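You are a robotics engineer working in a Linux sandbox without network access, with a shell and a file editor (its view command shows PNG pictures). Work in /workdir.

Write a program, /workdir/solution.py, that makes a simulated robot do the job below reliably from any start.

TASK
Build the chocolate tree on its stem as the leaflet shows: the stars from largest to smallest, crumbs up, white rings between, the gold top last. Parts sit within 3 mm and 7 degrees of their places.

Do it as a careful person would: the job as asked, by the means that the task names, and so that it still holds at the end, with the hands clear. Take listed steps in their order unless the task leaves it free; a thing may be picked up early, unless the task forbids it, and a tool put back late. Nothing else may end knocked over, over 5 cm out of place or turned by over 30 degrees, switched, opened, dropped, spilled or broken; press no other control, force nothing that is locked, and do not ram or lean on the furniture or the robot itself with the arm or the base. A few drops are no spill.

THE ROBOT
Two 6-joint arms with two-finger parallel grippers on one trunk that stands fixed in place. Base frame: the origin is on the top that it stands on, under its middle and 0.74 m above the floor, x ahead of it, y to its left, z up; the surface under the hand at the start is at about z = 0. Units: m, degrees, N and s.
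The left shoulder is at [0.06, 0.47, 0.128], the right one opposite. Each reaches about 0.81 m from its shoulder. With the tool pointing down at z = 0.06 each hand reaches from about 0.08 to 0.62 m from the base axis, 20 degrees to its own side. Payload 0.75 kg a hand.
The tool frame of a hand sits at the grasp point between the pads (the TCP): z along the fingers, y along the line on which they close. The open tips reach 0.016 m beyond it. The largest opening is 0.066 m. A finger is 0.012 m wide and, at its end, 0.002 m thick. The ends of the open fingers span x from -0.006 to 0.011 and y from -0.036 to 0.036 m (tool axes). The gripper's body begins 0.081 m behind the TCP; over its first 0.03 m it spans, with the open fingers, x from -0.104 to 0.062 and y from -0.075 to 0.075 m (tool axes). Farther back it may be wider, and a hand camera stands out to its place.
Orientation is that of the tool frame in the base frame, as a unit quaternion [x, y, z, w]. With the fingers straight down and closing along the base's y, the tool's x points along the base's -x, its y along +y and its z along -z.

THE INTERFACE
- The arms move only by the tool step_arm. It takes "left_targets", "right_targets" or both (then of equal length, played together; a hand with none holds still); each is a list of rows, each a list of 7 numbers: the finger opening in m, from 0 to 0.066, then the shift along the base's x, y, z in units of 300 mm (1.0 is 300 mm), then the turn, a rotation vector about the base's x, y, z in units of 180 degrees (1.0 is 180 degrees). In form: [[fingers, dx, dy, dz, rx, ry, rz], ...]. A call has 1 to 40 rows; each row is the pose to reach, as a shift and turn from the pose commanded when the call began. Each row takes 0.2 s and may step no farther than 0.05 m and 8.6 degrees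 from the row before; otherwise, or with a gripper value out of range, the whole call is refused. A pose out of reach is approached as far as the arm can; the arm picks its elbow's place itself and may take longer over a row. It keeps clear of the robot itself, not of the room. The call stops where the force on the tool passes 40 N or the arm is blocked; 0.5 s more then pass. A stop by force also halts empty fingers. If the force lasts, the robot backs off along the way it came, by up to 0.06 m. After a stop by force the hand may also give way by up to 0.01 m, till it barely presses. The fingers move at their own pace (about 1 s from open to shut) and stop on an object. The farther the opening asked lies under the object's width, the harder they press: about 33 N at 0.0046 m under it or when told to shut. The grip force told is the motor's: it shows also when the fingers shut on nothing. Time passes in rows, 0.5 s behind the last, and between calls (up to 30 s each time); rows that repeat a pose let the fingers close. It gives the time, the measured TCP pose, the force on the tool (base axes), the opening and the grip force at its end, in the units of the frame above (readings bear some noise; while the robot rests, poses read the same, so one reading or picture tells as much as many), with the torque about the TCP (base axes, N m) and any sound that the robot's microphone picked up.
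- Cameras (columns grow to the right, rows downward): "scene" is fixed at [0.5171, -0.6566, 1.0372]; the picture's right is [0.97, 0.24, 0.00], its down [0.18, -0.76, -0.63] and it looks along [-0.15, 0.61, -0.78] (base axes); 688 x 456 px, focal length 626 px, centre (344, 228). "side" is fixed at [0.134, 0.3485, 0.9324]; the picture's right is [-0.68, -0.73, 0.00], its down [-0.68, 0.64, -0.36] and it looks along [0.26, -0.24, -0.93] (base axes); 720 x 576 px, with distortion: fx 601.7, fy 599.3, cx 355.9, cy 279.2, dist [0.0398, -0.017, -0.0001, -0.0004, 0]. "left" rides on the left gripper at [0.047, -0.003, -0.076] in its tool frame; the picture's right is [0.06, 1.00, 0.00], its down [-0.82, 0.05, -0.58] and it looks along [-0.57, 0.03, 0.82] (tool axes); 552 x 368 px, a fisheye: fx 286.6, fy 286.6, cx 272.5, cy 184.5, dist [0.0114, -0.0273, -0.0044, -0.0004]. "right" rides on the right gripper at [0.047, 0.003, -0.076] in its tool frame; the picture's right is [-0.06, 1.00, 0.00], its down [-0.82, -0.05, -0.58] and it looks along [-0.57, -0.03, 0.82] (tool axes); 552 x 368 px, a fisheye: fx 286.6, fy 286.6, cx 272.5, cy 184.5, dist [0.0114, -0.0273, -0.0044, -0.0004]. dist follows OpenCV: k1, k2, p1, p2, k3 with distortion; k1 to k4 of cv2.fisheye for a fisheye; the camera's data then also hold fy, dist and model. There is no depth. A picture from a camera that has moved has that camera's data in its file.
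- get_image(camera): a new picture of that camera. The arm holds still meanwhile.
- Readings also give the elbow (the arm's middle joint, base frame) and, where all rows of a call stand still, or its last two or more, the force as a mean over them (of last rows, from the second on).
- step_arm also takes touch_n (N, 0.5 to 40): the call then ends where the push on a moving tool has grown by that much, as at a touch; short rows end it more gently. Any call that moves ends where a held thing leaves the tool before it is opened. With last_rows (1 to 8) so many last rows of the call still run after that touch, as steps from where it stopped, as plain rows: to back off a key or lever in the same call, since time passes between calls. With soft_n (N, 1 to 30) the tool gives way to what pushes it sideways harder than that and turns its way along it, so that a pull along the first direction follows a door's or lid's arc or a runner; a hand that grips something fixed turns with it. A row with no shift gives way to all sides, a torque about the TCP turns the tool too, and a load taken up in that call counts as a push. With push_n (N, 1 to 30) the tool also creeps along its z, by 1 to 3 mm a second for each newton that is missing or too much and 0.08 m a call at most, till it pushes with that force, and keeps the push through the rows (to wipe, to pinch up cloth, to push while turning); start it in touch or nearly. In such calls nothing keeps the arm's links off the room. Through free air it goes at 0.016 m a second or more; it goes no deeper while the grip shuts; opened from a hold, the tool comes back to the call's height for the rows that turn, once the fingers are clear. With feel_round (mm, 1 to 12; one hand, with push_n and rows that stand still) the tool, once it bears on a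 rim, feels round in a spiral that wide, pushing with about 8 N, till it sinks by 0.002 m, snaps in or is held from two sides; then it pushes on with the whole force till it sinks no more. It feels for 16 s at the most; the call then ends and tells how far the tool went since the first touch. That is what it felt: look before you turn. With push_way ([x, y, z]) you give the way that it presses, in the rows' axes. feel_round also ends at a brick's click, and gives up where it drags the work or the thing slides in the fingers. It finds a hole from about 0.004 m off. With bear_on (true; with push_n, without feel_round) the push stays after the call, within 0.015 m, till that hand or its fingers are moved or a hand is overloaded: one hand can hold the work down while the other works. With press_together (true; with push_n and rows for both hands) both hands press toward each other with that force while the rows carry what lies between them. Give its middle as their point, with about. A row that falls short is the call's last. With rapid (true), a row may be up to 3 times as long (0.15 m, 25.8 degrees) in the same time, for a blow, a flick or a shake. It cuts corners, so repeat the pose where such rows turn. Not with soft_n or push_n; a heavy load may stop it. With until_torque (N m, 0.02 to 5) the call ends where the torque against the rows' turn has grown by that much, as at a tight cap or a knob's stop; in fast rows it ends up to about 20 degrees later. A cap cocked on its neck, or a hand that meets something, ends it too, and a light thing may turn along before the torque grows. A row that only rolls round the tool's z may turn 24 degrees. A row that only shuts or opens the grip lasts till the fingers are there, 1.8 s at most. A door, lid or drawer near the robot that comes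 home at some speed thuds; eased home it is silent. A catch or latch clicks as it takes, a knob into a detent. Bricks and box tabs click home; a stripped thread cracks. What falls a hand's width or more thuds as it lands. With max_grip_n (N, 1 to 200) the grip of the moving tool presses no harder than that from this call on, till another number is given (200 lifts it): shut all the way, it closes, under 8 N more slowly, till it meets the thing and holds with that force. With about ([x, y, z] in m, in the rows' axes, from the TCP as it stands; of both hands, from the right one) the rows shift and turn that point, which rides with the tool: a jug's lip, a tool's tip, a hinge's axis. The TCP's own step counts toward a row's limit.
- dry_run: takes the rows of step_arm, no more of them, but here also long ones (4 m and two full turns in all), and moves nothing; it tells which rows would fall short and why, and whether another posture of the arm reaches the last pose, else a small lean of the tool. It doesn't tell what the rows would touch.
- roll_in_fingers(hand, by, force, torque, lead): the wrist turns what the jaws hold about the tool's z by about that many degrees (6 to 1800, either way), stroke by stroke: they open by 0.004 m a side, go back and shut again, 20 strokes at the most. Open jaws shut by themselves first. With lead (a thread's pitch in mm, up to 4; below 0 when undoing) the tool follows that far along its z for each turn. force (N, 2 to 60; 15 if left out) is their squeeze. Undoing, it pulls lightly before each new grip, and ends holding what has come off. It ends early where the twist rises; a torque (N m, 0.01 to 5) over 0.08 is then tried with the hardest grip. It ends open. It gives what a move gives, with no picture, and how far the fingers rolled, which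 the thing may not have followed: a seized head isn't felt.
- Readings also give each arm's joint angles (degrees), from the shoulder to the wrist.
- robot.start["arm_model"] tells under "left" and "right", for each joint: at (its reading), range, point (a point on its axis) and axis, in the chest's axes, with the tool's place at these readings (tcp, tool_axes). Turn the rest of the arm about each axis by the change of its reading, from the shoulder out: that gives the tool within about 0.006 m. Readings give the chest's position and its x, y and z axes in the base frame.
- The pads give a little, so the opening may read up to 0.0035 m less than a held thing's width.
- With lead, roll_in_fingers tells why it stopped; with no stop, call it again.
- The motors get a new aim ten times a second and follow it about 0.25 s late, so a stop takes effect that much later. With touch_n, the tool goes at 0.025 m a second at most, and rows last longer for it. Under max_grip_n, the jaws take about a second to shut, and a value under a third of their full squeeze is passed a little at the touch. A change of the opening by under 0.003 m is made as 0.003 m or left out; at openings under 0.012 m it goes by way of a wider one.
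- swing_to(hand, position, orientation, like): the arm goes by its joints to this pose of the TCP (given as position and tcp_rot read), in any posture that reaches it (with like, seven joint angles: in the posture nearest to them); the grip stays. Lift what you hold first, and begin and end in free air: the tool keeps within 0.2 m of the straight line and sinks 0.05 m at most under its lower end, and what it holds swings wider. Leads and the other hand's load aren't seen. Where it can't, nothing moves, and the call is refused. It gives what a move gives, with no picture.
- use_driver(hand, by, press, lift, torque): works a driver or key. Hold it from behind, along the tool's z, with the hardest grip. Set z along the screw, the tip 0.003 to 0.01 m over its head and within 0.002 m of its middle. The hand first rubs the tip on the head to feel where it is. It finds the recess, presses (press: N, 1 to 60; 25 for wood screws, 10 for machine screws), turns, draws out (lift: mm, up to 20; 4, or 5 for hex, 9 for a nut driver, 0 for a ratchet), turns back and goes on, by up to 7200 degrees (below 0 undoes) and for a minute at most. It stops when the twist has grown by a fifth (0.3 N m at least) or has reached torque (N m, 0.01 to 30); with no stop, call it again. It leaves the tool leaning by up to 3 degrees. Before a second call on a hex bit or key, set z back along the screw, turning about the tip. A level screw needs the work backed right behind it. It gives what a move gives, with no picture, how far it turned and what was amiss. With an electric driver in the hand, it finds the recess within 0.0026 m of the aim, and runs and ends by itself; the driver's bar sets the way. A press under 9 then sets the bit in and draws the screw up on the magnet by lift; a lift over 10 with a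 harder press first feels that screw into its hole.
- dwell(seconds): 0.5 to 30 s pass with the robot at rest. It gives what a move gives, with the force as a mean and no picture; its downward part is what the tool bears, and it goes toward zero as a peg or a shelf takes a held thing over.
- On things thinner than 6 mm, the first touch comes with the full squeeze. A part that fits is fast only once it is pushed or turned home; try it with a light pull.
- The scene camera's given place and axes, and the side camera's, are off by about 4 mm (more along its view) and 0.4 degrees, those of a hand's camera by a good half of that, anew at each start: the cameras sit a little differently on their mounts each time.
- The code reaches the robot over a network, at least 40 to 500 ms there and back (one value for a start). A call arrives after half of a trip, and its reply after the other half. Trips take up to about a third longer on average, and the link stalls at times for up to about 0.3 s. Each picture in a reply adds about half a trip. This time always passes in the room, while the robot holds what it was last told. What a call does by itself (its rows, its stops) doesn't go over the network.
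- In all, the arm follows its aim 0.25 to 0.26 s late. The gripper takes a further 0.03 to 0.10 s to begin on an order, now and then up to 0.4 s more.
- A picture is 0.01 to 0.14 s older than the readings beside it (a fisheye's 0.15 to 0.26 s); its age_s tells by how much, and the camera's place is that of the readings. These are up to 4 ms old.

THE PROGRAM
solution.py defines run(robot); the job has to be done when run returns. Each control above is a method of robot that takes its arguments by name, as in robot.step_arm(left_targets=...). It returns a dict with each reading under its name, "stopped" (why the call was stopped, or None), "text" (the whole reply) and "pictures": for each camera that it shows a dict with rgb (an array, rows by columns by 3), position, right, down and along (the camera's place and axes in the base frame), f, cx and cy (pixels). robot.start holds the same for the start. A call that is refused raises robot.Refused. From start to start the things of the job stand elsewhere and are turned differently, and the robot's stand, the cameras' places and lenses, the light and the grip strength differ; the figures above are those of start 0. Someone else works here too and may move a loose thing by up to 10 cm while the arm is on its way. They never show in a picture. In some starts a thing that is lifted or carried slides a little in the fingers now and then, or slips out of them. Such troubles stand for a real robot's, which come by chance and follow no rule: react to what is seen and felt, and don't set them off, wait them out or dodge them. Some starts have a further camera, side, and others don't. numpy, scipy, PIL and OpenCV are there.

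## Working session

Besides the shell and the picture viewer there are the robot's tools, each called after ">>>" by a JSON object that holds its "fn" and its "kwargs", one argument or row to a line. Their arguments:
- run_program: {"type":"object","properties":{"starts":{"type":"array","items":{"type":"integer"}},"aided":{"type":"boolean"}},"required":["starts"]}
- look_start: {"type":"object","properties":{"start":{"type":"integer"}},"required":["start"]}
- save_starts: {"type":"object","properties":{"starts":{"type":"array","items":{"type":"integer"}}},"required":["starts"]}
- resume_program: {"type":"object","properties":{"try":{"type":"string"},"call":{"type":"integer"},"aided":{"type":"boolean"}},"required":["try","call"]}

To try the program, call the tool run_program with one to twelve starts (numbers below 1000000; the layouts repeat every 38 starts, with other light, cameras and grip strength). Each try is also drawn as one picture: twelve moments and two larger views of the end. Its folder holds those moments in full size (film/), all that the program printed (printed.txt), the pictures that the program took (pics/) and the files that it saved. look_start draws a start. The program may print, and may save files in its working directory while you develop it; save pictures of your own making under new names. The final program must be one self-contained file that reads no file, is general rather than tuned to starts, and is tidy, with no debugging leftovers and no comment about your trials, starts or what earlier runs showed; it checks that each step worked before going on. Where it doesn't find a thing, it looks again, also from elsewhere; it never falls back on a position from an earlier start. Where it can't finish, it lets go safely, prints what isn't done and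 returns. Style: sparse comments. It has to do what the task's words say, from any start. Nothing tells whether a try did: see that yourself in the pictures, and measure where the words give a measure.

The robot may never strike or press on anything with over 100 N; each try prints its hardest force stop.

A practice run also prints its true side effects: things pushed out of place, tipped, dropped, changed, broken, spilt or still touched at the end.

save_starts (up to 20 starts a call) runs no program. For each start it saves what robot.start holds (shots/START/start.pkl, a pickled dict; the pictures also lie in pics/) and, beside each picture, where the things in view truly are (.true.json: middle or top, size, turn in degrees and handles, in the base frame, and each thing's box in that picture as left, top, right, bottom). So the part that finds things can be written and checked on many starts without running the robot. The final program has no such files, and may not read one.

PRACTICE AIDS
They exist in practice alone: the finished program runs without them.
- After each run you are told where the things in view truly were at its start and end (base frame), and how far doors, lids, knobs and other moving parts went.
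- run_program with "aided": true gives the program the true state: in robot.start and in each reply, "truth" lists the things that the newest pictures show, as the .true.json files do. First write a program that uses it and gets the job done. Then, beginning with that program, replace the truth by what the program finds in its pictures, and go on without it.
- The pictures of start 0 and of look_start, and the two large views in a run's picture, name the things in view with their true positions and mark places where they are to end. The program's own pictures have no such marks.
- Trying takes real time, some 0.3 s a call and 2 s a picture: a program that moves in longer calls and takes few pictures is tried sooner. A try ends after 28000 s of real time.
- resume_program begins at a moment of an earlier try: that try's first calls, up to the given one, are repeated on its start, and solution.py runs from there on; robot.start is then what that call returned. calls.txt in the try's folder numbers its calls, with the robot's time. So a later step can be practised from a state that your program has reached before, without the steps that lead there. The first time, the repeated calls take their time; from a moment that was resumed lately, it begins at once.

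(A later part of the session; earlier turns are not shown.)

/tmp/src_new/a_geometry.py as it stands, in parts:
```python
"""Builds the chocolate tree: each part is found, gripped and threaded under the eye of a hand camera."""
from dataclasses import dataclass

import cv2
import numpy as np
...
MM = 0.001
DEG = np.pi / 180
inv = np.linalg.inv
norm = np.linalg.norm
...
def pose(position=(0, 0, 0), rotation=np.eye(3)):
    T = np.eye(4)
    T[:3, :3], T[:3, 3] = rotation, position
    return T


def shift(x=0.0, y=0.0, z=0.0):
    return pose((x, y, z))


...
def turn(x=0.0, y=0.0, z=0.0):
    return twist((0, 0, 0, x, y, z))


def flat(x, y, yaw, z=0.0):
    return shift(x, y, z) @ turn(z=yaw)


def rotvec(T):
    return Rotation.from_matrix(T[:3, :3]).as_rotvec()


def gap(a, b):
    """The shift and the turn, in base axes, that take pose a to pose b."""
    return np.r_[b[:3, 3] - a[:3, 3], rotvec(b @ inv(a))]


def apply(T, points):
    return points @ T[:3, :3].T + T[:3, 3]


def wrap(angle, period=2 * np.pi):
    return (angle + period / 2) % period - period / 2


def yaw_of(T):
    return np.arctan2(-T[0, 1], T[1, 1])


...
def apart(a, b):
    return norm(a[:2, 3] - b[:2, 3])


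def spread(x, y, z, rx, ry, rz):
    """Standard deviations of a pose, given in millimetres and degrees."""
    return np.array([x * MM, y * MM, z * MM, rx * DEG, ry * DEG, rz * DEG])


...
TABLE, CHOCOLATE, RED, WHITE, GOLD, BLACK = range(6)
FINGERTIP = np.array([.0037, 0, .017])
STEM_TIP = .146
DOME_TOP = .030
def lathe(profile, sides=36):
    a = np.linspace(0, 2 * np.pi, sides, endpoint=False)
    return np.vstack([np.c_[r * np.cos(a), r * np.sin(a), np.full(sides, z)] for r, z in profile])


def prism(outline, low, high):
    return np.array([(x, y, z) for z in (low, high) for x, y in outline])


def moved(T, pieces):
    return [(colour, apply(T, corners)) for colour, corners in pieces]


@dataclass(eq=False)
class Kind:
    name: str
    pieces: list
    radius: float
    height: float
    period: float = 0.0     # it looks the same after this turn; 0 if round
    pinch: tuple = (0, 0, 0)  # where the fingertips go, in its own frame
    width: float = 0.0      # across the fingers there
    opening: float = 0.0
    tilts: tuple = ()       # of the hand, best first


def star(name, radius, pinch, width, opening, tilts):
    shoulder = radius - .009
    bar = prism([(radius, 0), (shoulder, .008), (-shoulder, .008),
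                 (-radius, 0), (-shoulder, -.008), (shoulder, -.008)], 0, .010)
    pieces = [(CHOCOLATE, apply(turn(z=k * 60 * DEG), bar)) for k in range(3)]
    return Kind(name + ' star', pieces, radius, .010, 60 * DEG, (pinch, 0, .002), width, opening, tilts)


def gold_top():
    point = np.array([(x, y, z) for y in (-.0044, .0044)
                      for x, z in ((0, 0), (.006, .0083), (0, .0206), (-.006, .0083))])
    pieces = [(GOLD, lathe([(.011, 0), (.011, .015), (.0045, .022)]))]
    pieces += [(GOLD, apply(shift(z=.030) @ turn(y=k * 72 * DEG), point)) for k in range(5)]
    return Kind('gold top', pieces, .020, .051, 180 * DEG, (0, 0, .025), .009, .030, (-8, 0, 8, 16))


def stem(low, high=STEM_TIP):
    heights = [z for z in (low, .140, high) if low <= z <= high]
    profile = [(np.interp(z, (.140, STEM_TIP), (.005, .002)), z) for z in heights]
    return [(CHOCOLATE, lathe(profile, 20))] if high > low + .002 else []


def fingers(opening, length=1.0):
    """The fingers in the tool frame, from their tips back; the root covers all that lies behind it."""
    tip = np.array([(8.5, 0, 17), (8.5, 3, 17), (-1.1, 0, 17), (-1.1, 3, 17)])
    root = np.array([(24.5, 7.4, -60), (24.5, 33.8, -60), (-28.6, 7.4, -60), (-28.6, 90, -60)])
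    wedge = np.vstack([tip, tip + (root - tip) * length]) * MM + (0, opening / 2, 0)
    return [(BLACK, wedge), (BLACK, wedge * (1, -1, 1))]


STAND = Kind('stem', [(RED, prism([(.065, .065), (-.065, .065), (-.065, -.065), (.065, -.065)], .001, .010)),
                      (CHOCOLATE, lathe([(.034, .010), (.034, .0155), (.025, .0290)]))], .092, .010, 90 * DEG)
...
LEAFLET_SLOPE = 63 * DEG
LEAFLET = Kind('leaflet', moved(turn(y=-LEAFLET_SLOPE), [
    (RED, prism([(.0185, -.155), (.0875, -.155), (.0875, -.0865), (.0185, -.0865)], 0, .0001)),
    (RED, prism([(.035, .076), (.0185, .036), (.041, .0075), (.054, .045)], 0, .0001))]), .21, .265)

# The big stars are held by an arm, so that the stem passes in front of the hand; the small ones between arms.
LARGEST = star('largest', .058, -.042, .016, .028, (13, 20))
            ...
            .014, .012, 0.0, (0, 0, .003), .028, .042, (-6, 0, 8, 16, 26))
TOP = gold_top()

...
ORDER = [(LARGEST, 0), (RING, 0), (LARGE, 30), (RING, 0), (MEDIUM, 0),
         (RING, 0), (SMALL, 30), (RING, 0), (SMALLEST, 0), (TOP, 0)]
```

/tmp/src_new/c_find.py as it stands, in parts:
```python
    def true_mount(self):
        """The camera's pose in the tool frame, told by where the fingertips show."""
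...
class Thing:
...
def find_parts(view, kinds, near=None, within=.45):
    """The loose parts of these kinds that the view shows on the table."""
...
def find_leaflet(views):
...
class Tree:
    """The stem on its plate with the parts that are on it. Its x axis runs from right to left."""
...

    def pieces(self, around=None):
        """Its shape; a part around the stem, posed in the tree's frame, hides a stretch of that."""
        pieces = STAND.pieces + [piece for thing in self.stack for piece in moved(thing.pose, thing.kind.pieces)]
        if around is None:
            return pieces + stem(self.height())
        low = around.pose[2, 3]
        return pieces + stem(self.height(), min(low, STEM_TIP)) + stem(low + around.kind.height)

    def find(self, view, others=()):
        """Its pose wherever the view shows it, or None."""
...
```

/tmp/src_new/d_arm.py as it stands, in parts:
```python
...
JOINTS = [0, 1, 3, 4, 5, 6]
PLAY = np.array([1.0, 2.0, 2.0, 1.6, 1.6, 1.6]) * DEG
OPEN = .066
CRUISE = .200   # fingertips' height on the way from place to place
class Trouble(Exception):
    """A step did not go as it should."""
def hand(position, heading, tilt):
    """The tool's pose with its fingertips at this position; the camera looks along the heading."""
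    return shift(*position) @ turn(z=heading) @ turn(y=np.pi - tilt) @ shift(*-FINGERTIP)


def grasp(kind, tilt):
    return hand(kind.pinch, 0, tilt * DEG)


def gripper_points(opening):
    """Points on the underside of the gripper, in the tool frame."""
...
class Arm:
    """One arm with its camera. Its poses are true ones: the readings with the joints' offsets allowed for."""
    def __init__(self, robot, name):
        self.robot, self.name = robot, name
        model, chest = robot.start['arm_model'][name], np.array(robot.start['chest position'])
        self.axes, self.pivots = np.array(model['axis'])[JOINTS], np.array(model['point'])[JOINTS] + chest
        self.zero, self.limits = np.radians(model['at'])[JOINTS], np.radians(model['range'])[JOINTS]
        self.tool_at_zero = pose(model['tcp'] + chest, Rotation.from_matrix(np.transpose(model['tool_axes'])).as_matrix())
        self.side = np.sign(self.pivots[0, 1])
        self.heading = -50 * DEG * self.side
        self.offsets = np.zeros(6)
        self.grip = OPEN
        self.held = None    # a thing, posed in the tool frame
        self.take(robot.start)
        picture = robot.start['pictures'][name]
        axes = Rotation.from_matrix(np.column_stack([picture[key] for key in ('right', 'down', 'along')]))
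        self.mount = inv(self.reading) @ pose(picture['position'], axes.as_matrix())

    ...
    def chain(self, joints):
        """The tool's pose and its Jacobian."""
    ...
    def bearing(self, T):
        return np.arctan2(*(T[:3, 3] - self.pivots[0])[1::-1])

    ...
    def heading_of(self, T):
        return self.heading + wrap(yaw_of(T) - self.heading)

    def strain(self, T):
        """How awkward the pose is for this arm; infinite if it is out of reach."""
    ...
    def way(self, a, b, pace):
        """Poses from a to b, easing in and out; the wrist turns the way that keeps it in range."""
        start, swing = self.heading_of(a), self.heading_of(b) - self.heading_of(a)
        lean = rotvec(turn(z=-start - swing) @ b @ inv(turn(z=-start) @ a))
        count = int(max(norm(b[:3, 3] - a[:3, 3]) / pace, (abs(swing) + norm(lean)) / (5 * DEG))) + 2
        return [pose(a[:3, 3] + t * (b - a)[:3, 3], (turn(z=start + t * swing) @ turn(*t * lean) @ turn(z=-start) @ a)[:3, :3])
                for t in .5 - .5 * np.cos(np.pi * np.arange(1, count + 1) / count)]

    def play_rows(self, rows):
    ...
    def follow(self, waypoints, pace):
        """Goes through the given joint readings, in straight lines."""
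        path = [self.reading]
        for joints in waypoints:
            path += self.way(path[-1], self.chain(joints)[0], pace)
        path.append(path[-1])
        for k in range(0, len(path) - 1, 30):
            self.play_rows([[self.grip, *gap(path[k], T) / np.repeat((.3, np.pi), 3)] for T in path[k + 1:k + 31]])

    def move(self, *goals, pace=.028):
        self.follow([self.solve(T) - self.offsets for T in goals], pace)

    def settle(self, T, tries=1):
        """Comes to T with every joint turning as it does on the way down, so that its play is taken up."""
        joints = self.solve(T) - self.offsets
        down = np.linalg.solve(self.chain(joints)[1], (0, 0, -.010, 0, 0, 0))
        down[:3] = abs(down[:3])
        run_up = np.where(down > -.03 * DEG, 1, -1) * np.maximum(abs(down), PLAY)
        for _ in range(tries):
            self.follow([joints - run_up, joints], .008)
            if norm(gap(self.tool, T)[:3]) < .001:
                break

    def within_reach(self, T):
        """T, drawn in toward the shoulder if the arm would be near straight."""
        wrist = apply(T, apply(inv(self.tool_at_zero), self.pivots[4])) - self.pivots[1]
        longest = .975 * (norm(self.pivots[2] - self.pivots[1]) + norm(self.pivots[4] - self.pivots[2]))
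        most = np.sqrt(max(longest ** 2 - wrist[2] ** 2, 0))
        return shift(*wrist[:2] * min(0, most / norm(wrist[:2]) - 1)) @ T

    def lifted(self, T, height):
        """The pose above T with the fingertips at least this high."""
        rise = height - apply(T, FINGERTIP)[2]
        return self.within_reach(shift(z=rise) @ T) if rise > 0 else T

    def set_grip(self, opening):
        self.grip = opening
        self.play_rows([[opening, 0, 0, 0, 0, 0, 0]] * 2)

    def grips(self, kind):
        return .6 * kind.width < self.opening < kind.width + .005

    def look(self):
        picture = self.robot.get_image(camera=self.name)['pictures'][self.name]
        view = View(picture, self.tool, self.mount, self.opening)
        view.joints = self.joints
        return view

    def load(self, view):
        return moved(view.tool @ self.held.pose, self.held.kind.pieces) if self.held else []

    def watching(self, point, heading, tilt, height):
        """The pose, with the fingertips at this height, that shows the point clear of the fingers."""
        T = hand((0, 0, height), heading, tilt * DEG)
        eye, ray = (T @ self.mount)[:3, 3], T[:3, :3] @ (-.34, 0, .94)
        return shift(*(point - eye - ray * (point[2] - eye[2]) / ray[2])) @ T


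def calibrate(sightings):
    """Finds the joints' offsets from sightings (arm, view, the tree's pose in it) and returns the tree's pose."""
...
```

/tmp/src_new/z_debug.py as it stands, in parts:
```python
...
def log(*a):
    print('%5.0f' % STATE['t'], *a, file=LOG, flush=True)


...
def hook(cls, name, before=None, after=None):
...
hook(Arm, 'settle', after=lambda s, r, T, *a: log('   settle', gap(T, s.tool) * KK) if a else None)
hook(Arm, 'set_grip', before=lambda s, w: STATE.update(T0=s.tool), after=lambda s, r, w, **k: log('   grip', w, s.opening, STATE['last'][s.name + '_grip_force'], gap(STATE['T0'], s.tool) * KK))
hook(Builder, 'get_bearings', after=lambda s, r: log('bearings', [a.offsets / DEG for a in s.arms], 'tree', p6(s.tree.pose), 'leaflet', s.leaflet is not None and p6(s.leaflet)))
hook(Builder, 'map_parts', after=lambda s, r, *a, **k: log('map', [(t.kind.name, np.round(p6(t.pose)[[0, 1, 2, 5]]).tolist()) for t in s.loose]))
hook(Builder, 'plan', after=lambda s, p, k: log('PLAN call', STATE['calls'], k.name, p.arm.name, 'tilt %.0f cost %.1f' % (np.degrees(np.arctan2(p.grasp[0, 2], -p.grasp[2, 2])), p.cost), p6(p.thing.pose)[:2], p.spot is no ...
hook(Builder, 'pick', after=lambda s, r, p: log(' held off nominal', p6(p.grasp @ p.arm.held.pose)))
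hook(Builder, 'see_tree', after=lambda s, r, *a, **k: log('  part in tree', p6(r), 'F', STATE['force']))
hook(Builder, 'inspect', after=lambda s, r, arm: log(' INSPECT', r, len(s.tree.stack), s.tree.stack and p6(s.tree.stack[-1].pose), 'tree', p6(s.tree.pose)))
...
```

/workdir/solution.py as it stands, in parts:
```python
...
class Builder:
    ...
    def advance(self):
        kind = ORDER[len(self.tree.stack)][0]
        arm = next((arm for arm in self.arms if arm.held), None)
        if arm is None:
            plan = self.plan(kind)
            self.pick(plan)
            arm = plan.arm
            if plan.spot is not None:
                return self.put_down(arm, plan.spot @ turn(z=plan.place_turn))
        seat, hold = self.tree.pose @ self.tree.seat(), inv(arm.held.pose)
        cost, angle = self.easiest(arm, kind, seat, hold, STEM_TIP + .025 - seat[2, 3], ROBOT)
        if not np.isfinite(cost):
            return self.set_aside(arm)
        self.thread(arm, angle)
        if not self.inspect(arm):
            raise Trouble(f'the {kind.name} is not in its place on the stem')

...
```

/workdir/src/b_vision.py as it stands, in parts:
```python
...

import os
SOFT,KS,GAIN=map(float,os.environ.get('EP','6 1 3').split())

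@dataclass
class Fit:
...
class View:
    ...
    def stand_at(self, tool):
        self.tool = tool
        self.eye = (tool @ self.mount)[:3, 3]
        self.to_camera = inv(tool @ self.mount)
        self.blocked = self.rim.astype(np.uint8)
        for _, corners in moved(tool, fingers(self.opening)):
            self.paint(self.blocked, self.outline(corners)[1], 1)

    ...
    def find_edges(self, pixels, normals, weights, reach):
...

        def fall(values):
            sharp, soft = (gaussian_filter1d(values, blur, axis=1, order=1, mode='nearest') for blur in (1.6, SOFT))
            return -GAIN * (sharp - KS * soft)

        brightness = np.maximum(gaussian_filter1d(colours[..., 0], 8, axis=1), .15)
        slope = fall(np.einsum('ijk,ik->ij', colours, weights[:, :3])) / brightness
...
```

View /workdir/dev/v.jpg

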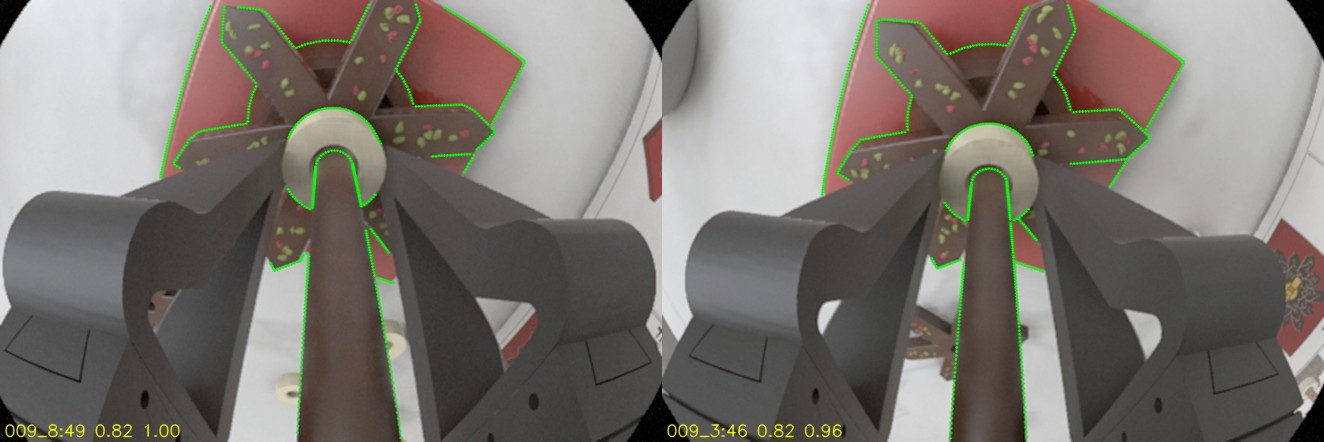

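```bash
cd /workdir; python3 - <<'E'
p='src/b_vision.py'; s=open(p).read()
s=s.replace("import os\nSOFT,KS,GAIN=map(float,os.environ.get('EP','6 1 3').split())\n\n","")
s=s.replace("""        def fall(values):
            sharp, soft = (gaussian_filter1d(values, blur, axis=1, order=1, mode='nearest') for blur in (1.6, SOFT))
            return -GAIN * (sharp - KS * soft)
""","""        def fall(values):
            \"\"\"Sharp steps count; a shadow's soft edge does not.\"\"\"
            sharp, soft = (gaussian_filter1d(values, blur, axis=1, order=1, mode='nearest') for blur in (1.6, 6))
            return 3 * (soft - sharp)
""")
open(p,'w').write(s)

p='src/a_geometry.py'; s=open(p).read()
a=s.index("@dataclass(eq=False)\nclass Kind"); b=s.index("def stem(low")
s=s[:a]+'''@dataclass(eq=False)
class Grip:
    pinch: tuple    # where the fingertips go, in the part's frame
    width: float    # of the part there
    opening: float
    tilts: tuple    # of the hand, best first
    cost: float = 0.0


@dataclass(eq=False)
class Kind:
    name: str
    pieces: list
    radius: float
    height: float
    period: float = 0.0     # it looks the same after this turn; 0 if round
    grips: tuple = ()


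def star(name, radius, *grips):
    shoulder = radius - .009
    bar = prism([(radius, 0), (shoulder, .008), (-shoulder, .008),
                 (-radius, 0), (-shoulder, -.008), (shoulder, -.008)], 0, .010)
    pieces = [(CHOCOLATE, apply(turn(z=k * 60 * DEG), bar)) for k in range(3)]
    return Kind(name + ' star', pieces, radius, .0108, 60 * DEG, grips)


def by_arm(distance, *tilts):
    return Grip((-distance, 0, .002), .016, .028, tilts)


def by_notches(width=.052, cost=0.0):
    return Grip((0, 0, .002), width, min(.066, width + .019), (-8, 0, 8, 16), cost)


def gold_top():
    point = np.array([(x, y, z) for y in (-.0044, .0044)
                      for x, z in ((0, 0), (.006, .0083), (0, .0206), (-.006, .0083))])
    pieces = [(GOLD, lathe([(.011, 0), (.011, .015), (.0045, .022)]))]
    pieces += [(GOLD, apply(shift(z=.030) @ turn(y=k * 72 * DEG), point)) for k in range(5)]
    return Kind('gold top', pieces, .020, .051, 180 * DEG, (Grip((0, 0, .025), .009, .030, (-8, 0, 8, 16)),))


'''+s[b:]
a=s.index("# The big stars are held"); b=s.index("TOP = gold_top()")
s=s[:a]+'''LARGEST = star('largest', .058, by_arm(.042, 13, 20), by_notches(cost=2))
LARGE = star('large', .050, by_arm(.037, 11, 20), by_notches(cost=2))
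MEDIUM = star('medium', .042, by_arm(.032, 4, 12, 20), by_notches(cost=1))
SMALL = star('small', .034, by_notches())
SMALLEST = star('smallest', .027, by_notches(.043))
STARS = (LARGEST, LARGE, MEDIUM, SMALL, SMALLEST)
RING = Kind('white ring', [(WHITE, lathe([(.014, 0), (.014, .012)]))], .014, .012,
            grips=(Grip((0, 0, .0035), .028, .042, (-6, 0, 8, 16, 26)),))
'''+s[b:]
open(p,'w').write(s)

p='src/d_arm.py'; s=open(p).read()
s=s.replace("PLAY = np.array([1.0, 2.0, 2.0, 1.6, 1.6, 1.6]) * DEG","PLAY = np.array([1.0, 3.0, 1.6, 1.6, 1.6, 1.6]) * DEG")
s=s.replace("""def grasp(kind, tilt):
    return hand(kind.pinch, 0, tilt * DEG)


""","")
s=s.replace("""        self.grip = OPEN
        self.held = None    # a thing, posed in the tool frame
""","""        self.jaws = OPEN
        self.held = None    # a thing, posed in the tool frame
        self.grip = None
""").replace("[[self.grip, *gap","[[self.jaws, *gap")
s=s.replace("""            if norm(gap(self.tool, T)[:3]) < .001:
                break
""","""            off = gap(self.tool, T)
            if norm(off[:2]) < .001 and abs(off[2]) < .0025:
                break

    def sink(self, point, goal, within):
        \"\"\"Lowers a point that rides with the tool to the goal in short steps. False if something holds it up.\"\"\"
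        owed = 0.0
        for _ in range(12):
            before = apply(self.tool, point)
            step = goal - before
            if step[2] > -within or owed > .016:
                break
            step[2] = max(-.015, step[2] * .8, min(step[2], 0) if step[2] > -.003 else -1)
            self.move(shift(*step) @ self.tool, pace=.006)
            owed += apply(self.tool, point)[2] - before[2] - step[2]
        return apply(self.tool, point)[2] < goal[2] + within + .002
""")
s=s.replace("""            step[2] = max(-.015, step[2] * .8, min(step[2], 0) if step[2] > -.003 else -1)
""","""            step[2] = max(-.015, step[2] * (.8 if step[2] < -.003 else 1))
""")
s=s.replace("""    def set_grip(self, opening):
        self.grip = opening
        self.play_rows([[opening, 0, 0, 0, 0, 0, 0]] * 2)

    def grips(self, kind):
        return .6 * kind.width < self.opening < kind.width + .005
""","""    def set_jaws(self, opening):
        self.jaws = opening
        self.play_rows([[opening, 0, 0, 0, 0, 0, 0]] * 2)

    def holds(self):
        return self.held is not None and .6 * self.grip.width < self.opening < self.grip.width + .005

    def let_go(self):
        self.set_jaws(min(OPEN, self.grip.opening + .002))
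        self.held = None
""")
open(p,'w').write(s)
E
cat > src/e_job.py <<'E'


# ---------------------------------------------------------------- the job

# Upright cylinders (x, y, radius, top) that stand for the robot's trunk and shoulders.
ROBOT = [(0, 0, .058, .08), (-.02, 0, .035, 1), *[(.06, y, radius, top) for y in (-.47, .47)
                                                   for radius, top in ((.11, .02), (.085, .2))]]
PALM = -.066    # in the tool frame; the stem's tip must stay short of it
FIRM = spread(.5, .3, .3, .3, .3, .5)


def lowest(part):
    """How far down the stem a part can be taken that has this pose in the tool frame."""
    length = (PALM - part[2, 3]) / part[2, 2]
    passes_in_front = part[0, 3] + length * part[0, 2] > .060
    return 0.0 if passes_in_front else STEM_TIP - length


@dataclass
class Plan:
    cost: float
    arm: Arm = None
    thing: Thing = None
    grip: Grip = None
    grasp: np.ndarray = None    # the tool's pose in the thing's frame
    pick_turn: float = 0.0      # of the thing's frame, by its symmetry
    spot: np.ndarray = None     # its pose on the table, if it is not to go on the stem yet


def cheapest(plans):
    return min(plans, key=lambda plan: plan.cost, default=Plan(np.inf))


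class Builder:
    def __init__(self, robot):
        self.arms = [Arm(robot, 'left'), Arm(robot, 'right')]
        self.tree = Tree()
        self.leaflet = None
        self.loose = []
        self.aim = None     # the tool's pose in the grasp or placing that is under way
        self.failed = []    # such poses that came to nothing
        self.ghosts = []    # things that a close look did not find

    # ---- getting about

    def posts(self, skip=None):
        x, y = self.tree.pose[:2, 3]
        posts = [(x, y, .008, STEM_TIP), *[(*apply(self.tree.pose, np.array([a, b, 0]))[:2], .03, .01)
                                           for a in (-.042, 0, .042) for b in (-.042, 0, .042)]]
        posts += [(x, y, part.kind.radius, part.pose[2, 3] + part.kind.height) for part in self.tree.stack]
        return ROBOT + posts + [(*thing.pose[:2, 3], thing.kind.radius, thing.kind.height)
                                for thing in self.loose if thing is not skip]

    def room(self, points, posts):
        """The least distance from these points to the posts and to the leaflet."""
        room = [np.maximum(norm(points[:, :2] - (x, y), axis=1) - radius, points[:, 2] - top).min()
                for x, y, radius, top in posts]
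        if self.leaflet is not None:
            x, y, z = apply(inv(self.leaflet), points).T
            face = z * np.cos(LEAFLET_SLOPE) - x * np.sin(LEAFLET_SLOPE)
            room.append(np.max([face, abs(y) - LEAFLET.radius, z - LEAFLET.height, x - .2], axis=0).min() - .003)
        return min(room, default=np.inf)

    def travel(self, arm, T):
        """Up, across over all things and round the leaflet, and down to T."""
        height = CRUISE + (arm.grip.pinch[2] if arm.held else 0)
        above = arm.within_reach(shift(z=.015) @ T)
        start, end = arm.lifted(arm.tool, height), arm.lifted(above, height)
        points = gripper_points(OPEN)
        if arm.held:
            points = np.vstack([points, *(corners for _, corners in moved(arm.held.pose, arm.held.kind.pieces))])
        ways = arm.way(start, end, .03)
        for back in (0, .05, .1, .15):
            middle = shift(x=-back) @ ways[(len(ways) - 1) // 2]
            if all(self.room(apply(T, points), []) > .02 for T in arm.way(start, middle, .03) + arm.way(middle, end, .03)):
                break
        else:
            back = 0
        arm.move(start, *([middle] if back else []), end, above)
        arm.settle(T)

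    def lookouts(self, arm):
        ys = (.44, .33, .22, .11) if arm.side > 0 else (-.36, -.25, -.14, -.03)
        return [arm.within_reach(hand((.25, y, .28), -90 * DEG * arm.side, -10 * DEG)) for y in ys]

    def park(self, arm):
        spot = self.lookouts(arm)[0]
        if apart(arm.tool, spot) > .03:
            self.travel(arm, spot)

    def use(self, arm):
        for other in self.arms:
            if other is not arm:
                self.park(other)

    # ---- looking round

    def look_from(self, arm, poses):
        self.use(arm)
        views = []
        for T in poses:
            T = arm.within_reach(T)
            if np.isfinite(arm.strain(T)) and self.room(apply(T, gripper_points(OPEN)), ROBOT) > .02:
                self.travel(arm, T)
                views.append((arm, arm.look()))
        return views

    def look_further(self):
        return [view for arm in self.arms for view in self.look_from(arm, [
            hand((x, y * arm.side, .29), heading * DEG * arm.side, -8 * DEG)
            for x, y, heading in ((.38, .42, -30), (.33, .28, -45), (.24, .1, -50), (.16, .1, -100), (.14, .24, -120))])]

    def sightings(self, views):
        return [(arm, view, T) for arm, view in views if (T := self.tree.find(view, arm.load(view))) is not None]

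    def get_bearings(self):
        views = []
        for arm in reversed(self.arms):
            found = self.look_from(arm, self.lookouts(arm))
            change = np.median([gap(arm.mount, view.true_mount()) for _, view in found], axis=0)
            arm.mount = shift(*change[:3]) @ pose(arm.mount[:3, 3], (turn(*change[3:]) @ arm.mount)[:3, :3])
            for _, view in found:
                view.mount = arm.mount
                view.stand_at(view.tool)
            views += found
        if not self.sightings(views):
            views += self.look_further()
        seen = self.sightings(views)
        if not seen:
            raise Trouble('the stem is nowhere to be seen')
        self.tree.pose = calibrate(seen)
        for arm in self.arms:
            middle = self.tree.pose[:3, 3] + (0, 0, .03)
            found = self.look_from(arm, [arm.watching(middle, arm.heading + swing * DEG, tilt, height)
                                         for swing, tilt, height in ((-45, -10, .22), (0, 10, .18), (45, -10, .22),
                                                                     (45, 15, .17), (0, -12, .2), (-45, 15, .17))])
            seen += self.sightings(found)
            views += found
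        self.tree.pose = calibrate(seen)
        for arm, view in views:
            view.stand_at(arm.chain(view.joints + arm.offsets)[0])
        self.leaflet = find_leaflet([view for _, view in views])
        self.map_parts(views)

    def wanted(self):
        """The kinds that should lie on the table."""
        kinds = [kind for kind, _ in ORDER[len(self.tree.stack):]]
        for arm in self.arms:
            if arm.held:
                kinds.remove(arm.held.kind)
        return kinds

    def on_table(self, thing):
        """False for the leaflet's prints and for what is on the stem."""
        return apart(thing.pose, self.tree.pose) > .04 and self.room(thing.pose[None, :3, 3], ROBOT) > 0

    def map_parts(self, views):
        """Lets the views vote on where the loose parts are. Returns the kinds that they do not show."""
        def same(a, b):
            return a.kind is b.kind and apart(a.pose, b.pose) < .018

        def votes(group):
            doubt = 1 + 9 * sum(same(group[0], ghost) for ghost in self.ghosts)
            return sum(thing.score - .55 for thing in group) / doubt

        wanted, groups = self.wanted(), []
        for _, view in views:
            for thing in filter(self.on_table, find_parts(view, list(dict.fromkeys(wanted)), within=.36)):
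                group = next((group for group in groups if same(group[0], thing)), None)
                if group:
                    group.append(thing)
                else:
                    groups.append([thing])
        self.loose, missing = [], list(wanted)
        for group in sorted(groups, key=votes, reverse=True):
            best = max(group, key=lambda thing: thing.score)
            if best.kind in wanted and all(apart(best.pose, other.pose) > .02 for other in self.loose):
                wanted.remove(best.kind)
                self.loose.append(best)
                if votes(group) > .28:
                    missing.remove(best.kind)
        return missing

    def survey(self):
        """Finds the stem and the loose parts anew."""
        views = []
        for further in (False, True):
            views += self.look_further() if further else [
                view for arm in self.arms for view in self.look_from(arm, self.lookouts(arm))]
            seen = self.sightings(views)
            if seen:
                _, _, T = min(seen, key=lambda sighting: apart(sighting[1].tool, sighting[2]))
                self.tree.pose = flat(*T[:2, 3], yaw_of(T))
                if not self.map_parts(views):
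                    return
        if not seen:
            raise Trouble('the stem is nowhere to be seen')

    # ---- planning

    def easiest(self, arm, frame, period, grasp, opening, rise, posts):
        """The least cost of a grasp at this frame and of lifting from there, and the frame's turn for that."""
        best = (np.inf, 0.0)
        points = gripper_points(opening)
        tools = [(angle, frame @ turn(z=angle) @ grasp) for angle in np.arange(0, 359 * DEG, period or 20 * DEG)]
        for angle, T in sorted(tools, key=lambda pair: abs(arm.heading_of(pair[1]) - arm.bearing(pair[1]))):
            if abs(arm.heading_of(T) - arm.heading) > 110 * DEG:
                continue
            top = arm.lifted(T, CRUISE)
            room = min(self.room(apply(pose((T + t * (top - T))[:3, 3], T[:3, :3]), points), posts) for t in (0, .25, .5))
            cost = (max(0, .025 - room) / .008) ** 2
            cost += 2 * sum(norm(gap(T, other) / spread(25, 25, 25, 6, 6, 25)) < 1 for other in self.failed)
            if room > 0 and cost + ((arm.heading_of(T) - arm.bearing(T)) / (100 * DEG)) ** 2 < best[0]:
                best = min(best, (cost + max(arm.strain(T), arm.strain(shift(z=rise) @ T)), angle))
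        return best

    def onto_stem(self, arm, kind, grip, grasp):
        seat = self.tree.pose @ self.tree.seat()
        if lowest(inv(grasp)) > self.tree.height() + .024:
            return np.inf, 0.0
        return self.easiest(arm, seat, kind.period, grasp, grip.opening, STEM_TIP + .025 - seat[2, 3], ROBOT)

    def best_plan(self, thing, arms, spot=None):
        """The easiest way to take the thing to the stem, or to a spot on the table."""
        kind, posts, best = thing.kind, self.posts(thing), Plan(np.inf)
        for arm, grip in product(arms, kind.grips):
            for rank, tilt in enumerate(grip.tilts):
                grasp = hand(grip.pinch, 0, tilt * DEG)
                cost = grip.cost + rank * (1 + (spot is None and tilt > 0 and not grip.pinch[0])) / 2
                if cost >= best.cost:
                    continue
                place, place_turn = (self.onto_stem(arm, kind, grip, grasp) if spot is None else
                                     self.easiest(arm, spot, kind.period, grasp, grip.opening, .05, posts))
                if cost + place < best.cost:
                    pick, pick_turn = self.easiest(arm, thing.pose, kind.period, grasp, grip.opening, .07, posts)
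                    if cost + place + pick < best.cost:
                        best = Plan(cost + place + pick, arm, thing, grip, grasp, pick_turn,
                                    None if spot is None else spot @ turn(z=place_turn))
        return best

    def free_spots(self, thing):
        """Clear places on the table, those first that both arms reach best."""
        posts, spots = self.posts(thing), []
        for x, y in product(np.arange(.11, .46, .02), np.arange(-.3, .31, .02)):
            room = self.room(np.array([(x, y, 0.0)]), posts) - thing.kind.radius
            far = max(norm(arm.pivots[0, :2] - (x, y)) for arm in self.arms)
            if room > .02:
                spots.append((far + 2 * max(0, .05 - room) + max(0, .15 - apart(shift(x, y), self.tree.pose)), x, y))
        chosen = []
        for _, x, y in sorted(spots):
            if all(apart(shift(x, y), other) > .05 for other in chosen):
                chosen.append(shift(x, y))
        return chosen

    def relay_plans(self, thing):
        """An arm sets the thing down where it can be taken to the stem with more ease."""
        lying = thing.pose
        for spot in self.free_spots(thing)[:4]:
            spot = spot @ turn(z=sum(arm.bearing(spot) for arm in self.arms) / 2 + 90 * DEG)
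            plan = self.best_plan(thing, self.arms, spot)
            thing.pose = spot
            plan.cost += self.best_plan(thing, self.arms).cost + 2
            thing.pose = lying
            yield plan

    def plan(self, kind):
        things = [thing for thing in self.loose if thing.kind is kind]
        if not things:
            raise Trouble(f'the {kind.name} is nowhere to be seen')
        best = cheapest(self.best_plan(thing, self.arms) for thing in things)
        if best.cost > 4:
            best = cheapest([best, *(plan for thing in things for plan in self.relay_plans(thing))])
        if not np.isfinite(best.cost):
            raise Trouble(f'the {kind.name} is out of reach')
        return best

    # ---- picking up and putting down

    def take_hold(self, plan, frame, others=()):
        arm, kind, grip = plan.arm, plan.thing.kind, plan.grip
        hover = shift(z=kind.height - grip.pinch[2] + .010)
        arm.move(shift(z=.015) @ hover @ frame @ plan.grasp)
        for attempt in range(5):
            arm.settle(hover @ frame @ plan.grasp, 2)
            fit = arm.look().fit(kind.pieces, frame, spread(4, 4, 3, .3, .3, 4 if kind.period else .01), 12, others)
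            if fit.score < .5:
                raise Trouble(f'the {kind.name} is no longer in its place')
            frame = fit.pose
            off = gap(arm.tool, hover @ frame @ plan.grasp)
            if abs(off[2]) > .012:
                raise Trouble(f'the hand does not get down to the {kind.name}')
            if norm(off[:2]) < .0012 + .0003 * attempt and norm(off[3:]) < 1.5 * DEG:
                break
        arm.set_jaws(grip.opening)
        if not arm.sink(FINGERTIP, apply(frame, np.array(grip.pinch)), .001):
            raise Trouble(f'the hand does not get down to the {kind.name}')
        arm.held, arm.grip = Thing(kind, inv(arm.tool) @ frame), grip
        arm.set_jaws(0.0)
        if not arm.holds():
            raise Trouble(f'the fingers did not close on the {kind.name}')

    def pick(self, plan):
        arm, thing, kind = plan.arm, plan.thing, plan.thing.kind
        self.use(arm)
        frame = thing.pose @ turn(z=plan.pick_turn)
        arm.jaws, self.aim = OPEN, frame @ plan.grasp
        self.travel(arm, shift(z=.07) @ self.aim)
        found = find_parts(arm.look(), [kind], frame, .03)
        if not found:
            self.ghosts.append(thing)
            raise Trouble(f'the {kind.name} is no longer in its place')
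        seen = min(found, key=lambda other: apart(other.pose, frame)).pose
        twisted = wrap(yaw_of(seen) - yaw_of(frame), kind.period) if kind.period else 0
        if abs(twisted) > 20 * DEG:
            raise Trouble(f'the {kind.name} has been turned')
        self.take_hold(plan, flat(*seen[:2, 3], yaw_of(frame) + twisted, seen[2, 3]))
        self.loose.remove(thing)
        arm.move(shift(z=.04) @ arm.tool, pace=.012)
        self.see_held(arm, arm.look(), spread(2, 2, 1, 1, 1, 3))

    def see_held(self, arm, view, sigma, others=()):
        """Follows the held part, which may have slid or swung between the fingers."""
        if not arm.holds():
            raise Trouble(f'the {arm.held.kind.name} slipped out of the fingers')
        pinch = shift(*arm.grip.pinch)
        pieces, guess = moved(inv(pinch), arm.held.kind.pieces), view.tool @ arm.held.pose @ pinch
        fit = view.fit(pieces, guess, sigma, 8, others)
        if fit.score < .75:
            slid = [shift(x * MM, 0, z * MM) @ turn(y=swing * DEG) for x, z, swing in
                    ((0, 0, 0), (0, -4, 0), (6, 0, 0), (-6, 0, 0), (0, 0, 12), (0, 0, -12), (0, 0, 28))]
            best = max((view.fit(pieces, guess @ T, spread(4, .5, 3, .5, 6, .5), 14, others) for T in slid),
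                       key=lambda other: other.score)
            if best.score > max(.7, fit.score + .15) and best.points > .6 * fit.points:
                fit = best
        if fit.score > .55:
            arm.held.pose = inv(view.tool) @ fit.pose @ inv(pinch)

    def put_down(self, arm, spot):
        thing = arm.held
        self.aim = spot @ inv(thing.pose)
        self.travel(arm, shift(z=.025) @ self.aim)
        self.see_held(arm, arm.look(), FIRM)
        arm.sink(thing.pose[:3, 3], spot[:3, 3], .0015)
        lying = arm.tool @ thing.pose
        self.loose.append(Thing(thing.kind, flat(*lying[:2, 3], yaw_of(lying))))
        arm.let_go()
        arm.move(arm.within_reach(shift(z=.05) @ arm.tool), pace=.01)

    def set_aside(self, arm):
        thing, grasp = arm.held, inv(arm.held.pose)
        options = [(*self.easiest(arm, spot, 0, grasp, arm.grip.opening, .05, self.posts()), spot)
                   for spot in self.free_spots(thing)[:12]]
        cost, angle, spot = min(options, key=lambda option: option[0], default=(np.inf, 0, None))
        if not np.isfinite(cost):
            raise Trouble(f'there is no room to set the {thing.kind.name} down')
        self.put_down(arm, spot @ turn(z=angle))

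    # ---- on the stem

    def see_tree(self, arm, sigma, reach):
        """Updates the tree's pose and returns the held part's in the tree's frame."""
        view = arm.look()
        part = Thing(arm.held.kind, inv(self.tree.pose) @ view.tool @ arm.held.pose)
        pieces = self.tree.pieces(part)
        fit = view.fit(pieces, self.tree.pose, sigma, reach, arm.load(view))
        if fit.score > .5:
            self.tree.pose = fit.pose
        elif part.pose[2, 3] > STEM_TIP - .005:
            raise Trouble('the stem is no longer in its place')
        self.see_held(arm, view, FIRM, moved(self.tree.pose, pieces))
        return inv(self.tree.pose) @ arm.tool @ arm.held.pose

    def thread(self, arm, place_turn):
        kind, yaw = arm.held.kind, yaw_of(self.tree.seat()) + place_turn

        def over(height, back=0.0):
            return self.tree.pose @ flat(0, 0, yaw, height) @ shift(x=-back) @ inv(arm.held.pose)

        self.use(arm)
        self.aim = over(self.tree.height())
        self.travel(arm, over(STEM_TIP + .03, .05 + arm.grip.pinch[0]))
        self.see_tree(arm, spread(15, 15, 10, 1, 1, 4), 20)
        arm.move(over(STEM_TIP + .02), pace=.012)
        for attempt in range(7):
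            arm.settle(over(STEM_TIP + .008), 3)
            part = self.see_tree(arm, spread(3, 3, 2, .2, .2, 1), 8)
            if norm(part[:2, 3]) < .0012 + .0002 * attempt and norm(rotvec(turn(z=-yaw) @ part)) < 1.5 * DEG:
                break
        if norm(part[:2, 3]) > .0025:
            raise Trouble(f'the {kind.name} does not come to rest over the stem')
        first, bottom = STEM_TIP - .005, max(self.tree.height() + .0015, lowest(arm.held.pose))
        for height in np.linspace(first, bottom, 2 + int((first - bottom) / .035)):
            arm.sink(arm.held.pose[:3, 3], apply(self.tree.pose, np.array([0, 0, height])), .001 if height == bottom else .004)
            part = self.see_tree(arm, spread(3, 3, 2, .3, .3, 1), 8)
            if part[2, 3] > height + .007:
                raise Trouble(f'the {kind.name} does not go down the stem')
        self.leave_stem(arm)

    def leave_stem(self, arm):
        arm.let_go()
        arm.move(shift(z=STEM_TIP + .012 + arm.grip.pinch[2] - apply(arm.tool, FINGERTIP)[2]) @ arm.tool, pace=.012)

    def measure(self, view, parts, part):
        """Finds how a part sits among the other parts on the stem. False if it is not there."""
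        others = moved(self.tree.pose, STAND.pieces + stem(parts[-1].pose[2, 3] + parts[-1].kind.height) + [
            piece for other in parts if other is not part for piece in moved(other.pose, other.kind.pieces)])
        fits = []
        for angle in np.arange(0, part.kind.period - DEG, 15 * DEG) if part.kind.period else [0]:
            fits.append(view.fit(part.kind.pieces, self.tree.pose @ part.pose @ turn(z=angle),
                                 spread(.5, .5, 2, 1, 1, 6 if part.kind.period else .01), 8, others))
            if fits[0].score > .8:
                break
        fit = max(fits, key=lambda other: other.score)
        if fit.score > .55:
            part.pose = flat(0, 0, yaw_of(inv(self.tree.pose) @ fit.pose), part.pose[2, 3])
        return fit.score > .55

    def see_stack(self, arm, parts):
        self.use(arm)
        arm.jaws = OPEN
        self.travel(arm, arm.watching(self.tree.pose[:3, 3] + (0, 0, .05), arm.bearing(self.tree.pose), 15, CRUISE))
        view = arm.look()
        fit = view.fit(self.tree.pieces(parts[-1], parts[:-1]), self.tree.pose, spread(8, 8, 5, 1, 1, 3), 14,
                       moved(self.tree.pose @ parts[-1].pose, parts[-1].kind.pieces))
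        if fit.score < .5:
            raise Trouble('the stem is no longer in its place')
        self.tree.pose = fit.pose
        return [self.measure(view, parts, part) for part in parts[:-3:-1]][0]

    def inspect(self, arm):
        """Looks whether the next part is on the stem, and if so adds it to the stack."""
        parts = [*self.tree.stack, Thing(ORDER[len(self.tree.stack)][0], self.tree.seat())]
        if self.see_stack(arm, parts):
            self.tree.stack, self.failed = parts, []
        return self.tree.stack is parts

    def straighten(self, part, error):
        """Turns a part on the stem back by its error."""
        frame, kind, plans = self.tree.pose @ part.pose, part.kind, []
        for arm, grip in product(self.arms, kind.grips):
            for rank, tilt in enumerate(grip.tilts):
                grasp = hand(grip.pinch, 0, tilt * DEG)
                if lowest(inv(grasp)) < part.pose[2, 3]:
                    cost, angle = self.easiest(arm, frame, kind.period, grasp, grip.opening, .07, ROBOT)
                    plans.append(Plan(cost + grip.cost + rank, arm, part, grip, grasp, angle))
        plan = cheapest(plans)
        if not np.isfinite(plan.cost):
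            raise Trouble(f'the {kind.name} is out of reach')
        arm, frame = plan.arm, frame @ turn(z=plan.pick_turn)
        self.use(arm)
        self.see_stack(arm, self.tree.stack)
        frame = self.tree.pose @ part.pose @ turn(z=plan.pick_turn)
        self.aim = frame @ plan.grasp
        self.travel(arm, shift(z=.05) @ self.aim)
        self.take_hold(plan, frame, moved(self.tree.pose, self.tree.pieces(stack=[
            other for other in self.tree.stack if other is not part])))
        arm.held, start = None, arm.tool
        axis = shift(*(start @ inv(plan.grasp))[:3, 3])
        arm.move(*(shift(z=.001) @ axis @ turn(z=-error * share) @ inv(axis) @ start for share in (.25, .5, .75, 1)), pace=.004)
        self.leave_stem(arm)
        part.pose = part.pose @ turn(z=-error)
        self.see_stack(arm, self.tree.stack)

    # ---- step by step

    def advance(self):
        kind = ORDER[len(self.tree.stack)][0]
        arm = next((arm for arm in self.arms if arm.held), None)
        if arm is None:
            plan = self.plan(kind)
            self.pick(plan)
            arm = plan.arm
            if plan.spot is not None:
                return self.put_down(arm, plan.spot)
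        cost, place_turn = self.onto_stem(arm, kind, arm.grip, inv(arm.held.pose))
        if not np.isfinite(cost):
            return self.set_aside(arm)
        self.thread(arm, place_turn)
        if not self.inspect(arm):
            raise Trouble(f'the {kind.name} is not in its place on the stem')

    def recover(self):
        """Lifts the hands clear and takes stock."""
        if self.aim is not None:
            self.failed.append(self.aim)
            self.aim = None
        for arm in self.arms:
            if arm.jaws == 0 and not arm.holds():
                arm.let_go()
            arm.move(arm.lifted(arm.tool, CRUISE + .025), pace=.012)
            if not arm.held:
                arm.set_jaws(OPEN)
        self.survey()
        if len(self.loose) < len(self.wanted()) and not any(arm.held for arm in self.arms):
            self.inspect(min(self.arms, key=lambda arm: apart(shift(*arm.pivots[0]), self.tree.pose)))

    def build(self):
        self.get_bearings()
        troubles, troubled = 0, False
        while True:
            try:
                if troubled:
                    self.recover()
                    troubled = False
                askew = self.tree.askew(4 * DEG)
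                if askew and askew[-1][0] in self.tree.stack[-2:] and not any(arm.held for arm in self.arms):
                    self.straighten(*askew[-1])
                elif len(self.tree.stack) < len(ORDER):
                    self.advance()
                else:
                    break
            except Trouble:
                troubles, troubled = troubles + 1, True
                if troubles > 4:
                    raise
        for arm in self.arms:
            self.park(arm)


def run(robot):
    builder = Builder(robot)
    try:
        builder.build()
    except Trouble as trouble:
        print('Not done:', trouble)
E
python3 - <<'E'
p='/workdir/src/a_geometry.py'; s=open(p).read()
s=s.replace("from dataclasses import dataclass\n","from dataclasses import dataclass\nfrom itertools import product\n")
open(p,'w').write(s)
p='/workdir/src/c_find.py'; s=open(p).read()
s=s.replace('''    def pieces(self, around=None):
        """Its shape; a part around the stem, posed in the tree's frame, hides a stretch of that."""
        pieces = STAND.pieces + [piece for thing in self.stack for piece in moved(thing.pose, thing.kind.pieces)]
        if around is None:
            return pieces + stem(self.height())
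        low = around.pose[2, 3]
        return pieces + stem(self.height(), min(low, STEM_TIP)) + stem(low + around.kind.height)
''','''    def askew(self, limit):
        """The parts that are turned out of their places by more than the limit, each with its error."""
        errors = [(part, wrap(yaw_of(part.pose) - angle * DEG, kind.period))
                  for part, (kind, angle) in zip(self.stack, ORDER) if kind.period]
        return [(part, error) for part, error in errors if abs(error) > limit]

    def pieces(self, around=None, stack=None):
        """Its shape; a part around the stem, posed in the tree's frame, hides a stretch of that."""
        stack = self.stack if stack is None else stack
        pieces = STAND.pieces + [piece for part in stack for piece in moved(part.pose, part.kind.pieces)]
        top = max((part.pose[2, 3] + part.kind.height for part in stack), default=DOME_TOP)
        if around is None:
            return pieces + stem(top)
        low = around.pose[2, 3]
        return pieces + stem(top, min(low, STEM_TIP)) + stem(low + around.kind.height)
''')
open(p,'w').write(s)
p='/workdir/src/e_job.py'; s=open(p).read()
s=s.replace('''        others = moved(self.tree.pose, STAND.pieces + stem(parts[-1].pose[2, 3] + parts[-1].kind.height) + [
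            piece for other in parts if other is not part for piece in moved(other.pose, other.kind.pieces)])
''','''        others = moved(self.tree.pose, self.tree.pieces(part, [other for other in parts if other is not part]))
''')
s=s.replace('''        arm, frame = plan.arm, frame @ turn(z=plan.pick_turn)
        self.use(arm)
        self.see_stack''','''        arm = plan.arm
        self.see_stack''')
s=s.replace('''self.tree.pieces(stack=[
            other for''','''self.tree.pieces(part, [
            other for''')
open(p,'w').write(s)
p='/workdir/src/z_debug.py'; s=open(p).read()
s=s.replace("hook(Arm, 'set_grip'","hook(Arm, 'set_jaws'")
s=s.replace("hook(Builder, 'see_tree'","""hook(Arm, 'sink', before=lambda s, *a: STATE.update(c0=STATE['calls']), after=lambda s, r, p, g, w: log('   sink', r, STATE['calls'] - STATE['c0'], (apply(s.tool, p) - g) * 1e3, 'F', STATE['force']))
hook(Builder, 'straighten', before=lambda s, part, e: log('STRAIGHTEN', part.kind.name, e / DEG))
hook(Builder, 'see_stack', after=lambda s, r, arm, parts: log(' STACK', r, [(p.kind.name, round(yaw_of(p.pose) / DEG, 1)) for p in parts[-2:]]))
hook(Builder, 'see_tree'""")
s=s.replace("k.name, p.arm.name, 'tilt","k.name, p.arm.name, p.grip.width, 'tilt")
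open(p,'w').write(s)
E
dev/build.sh; cat dev/t5.py
```

```text
1357 ../solution.py
from lib import *
import time,sys
class R:
    def __init__(s,d): s.start=d
for s in range(int(sys.argv[1]),38,2):
    b=Builder(R(load(s))); TH=things(truth(s)); t0=time.time()
    T=[T for k,T in TH if k is STAND][0]; b.tree.pose=flat(*T[:2,3],90*DEG+wrap(yaw_of(T)-90*DEG,90*DEG))
    b.loose=[Thing(k,T) for k,T in TH if k is not STAND]; out=[]
    lf=[t for t in truth(s) if 'leaflet' in t['name']][0]; b.leaflet=flat(*lf['centre'][:2],(lf['yaw']+90)*DEG)@shift(x=-.096)
    while len(b.tree.stack)<10 and len(out)<20:
        kind=ORDER[len(b.tree.stack)][0]
        try: p=b.plan(kind)
        except Trouble as e: out.append('XX'); b.tree.stack.append(Thing(kind,b.tree.seat())); continue
        out.append('%s%d:%.1f%s'%(p.arm.name[0],round(np.degrees(np.arctan2(p.grasp[0,2],-p.grasp[2,2]))),p.cost,'' if p.spot is None else '>'))
        if p.spot is None: b.loose.remove(p.thing); b.tree.stack.append(Thing(kind,b.tree.seat()))
        else: p.thing.pose=p.spot
    print(s,' '.join(out),'%.0fs'%(time.time()-t0),flush=True)
```

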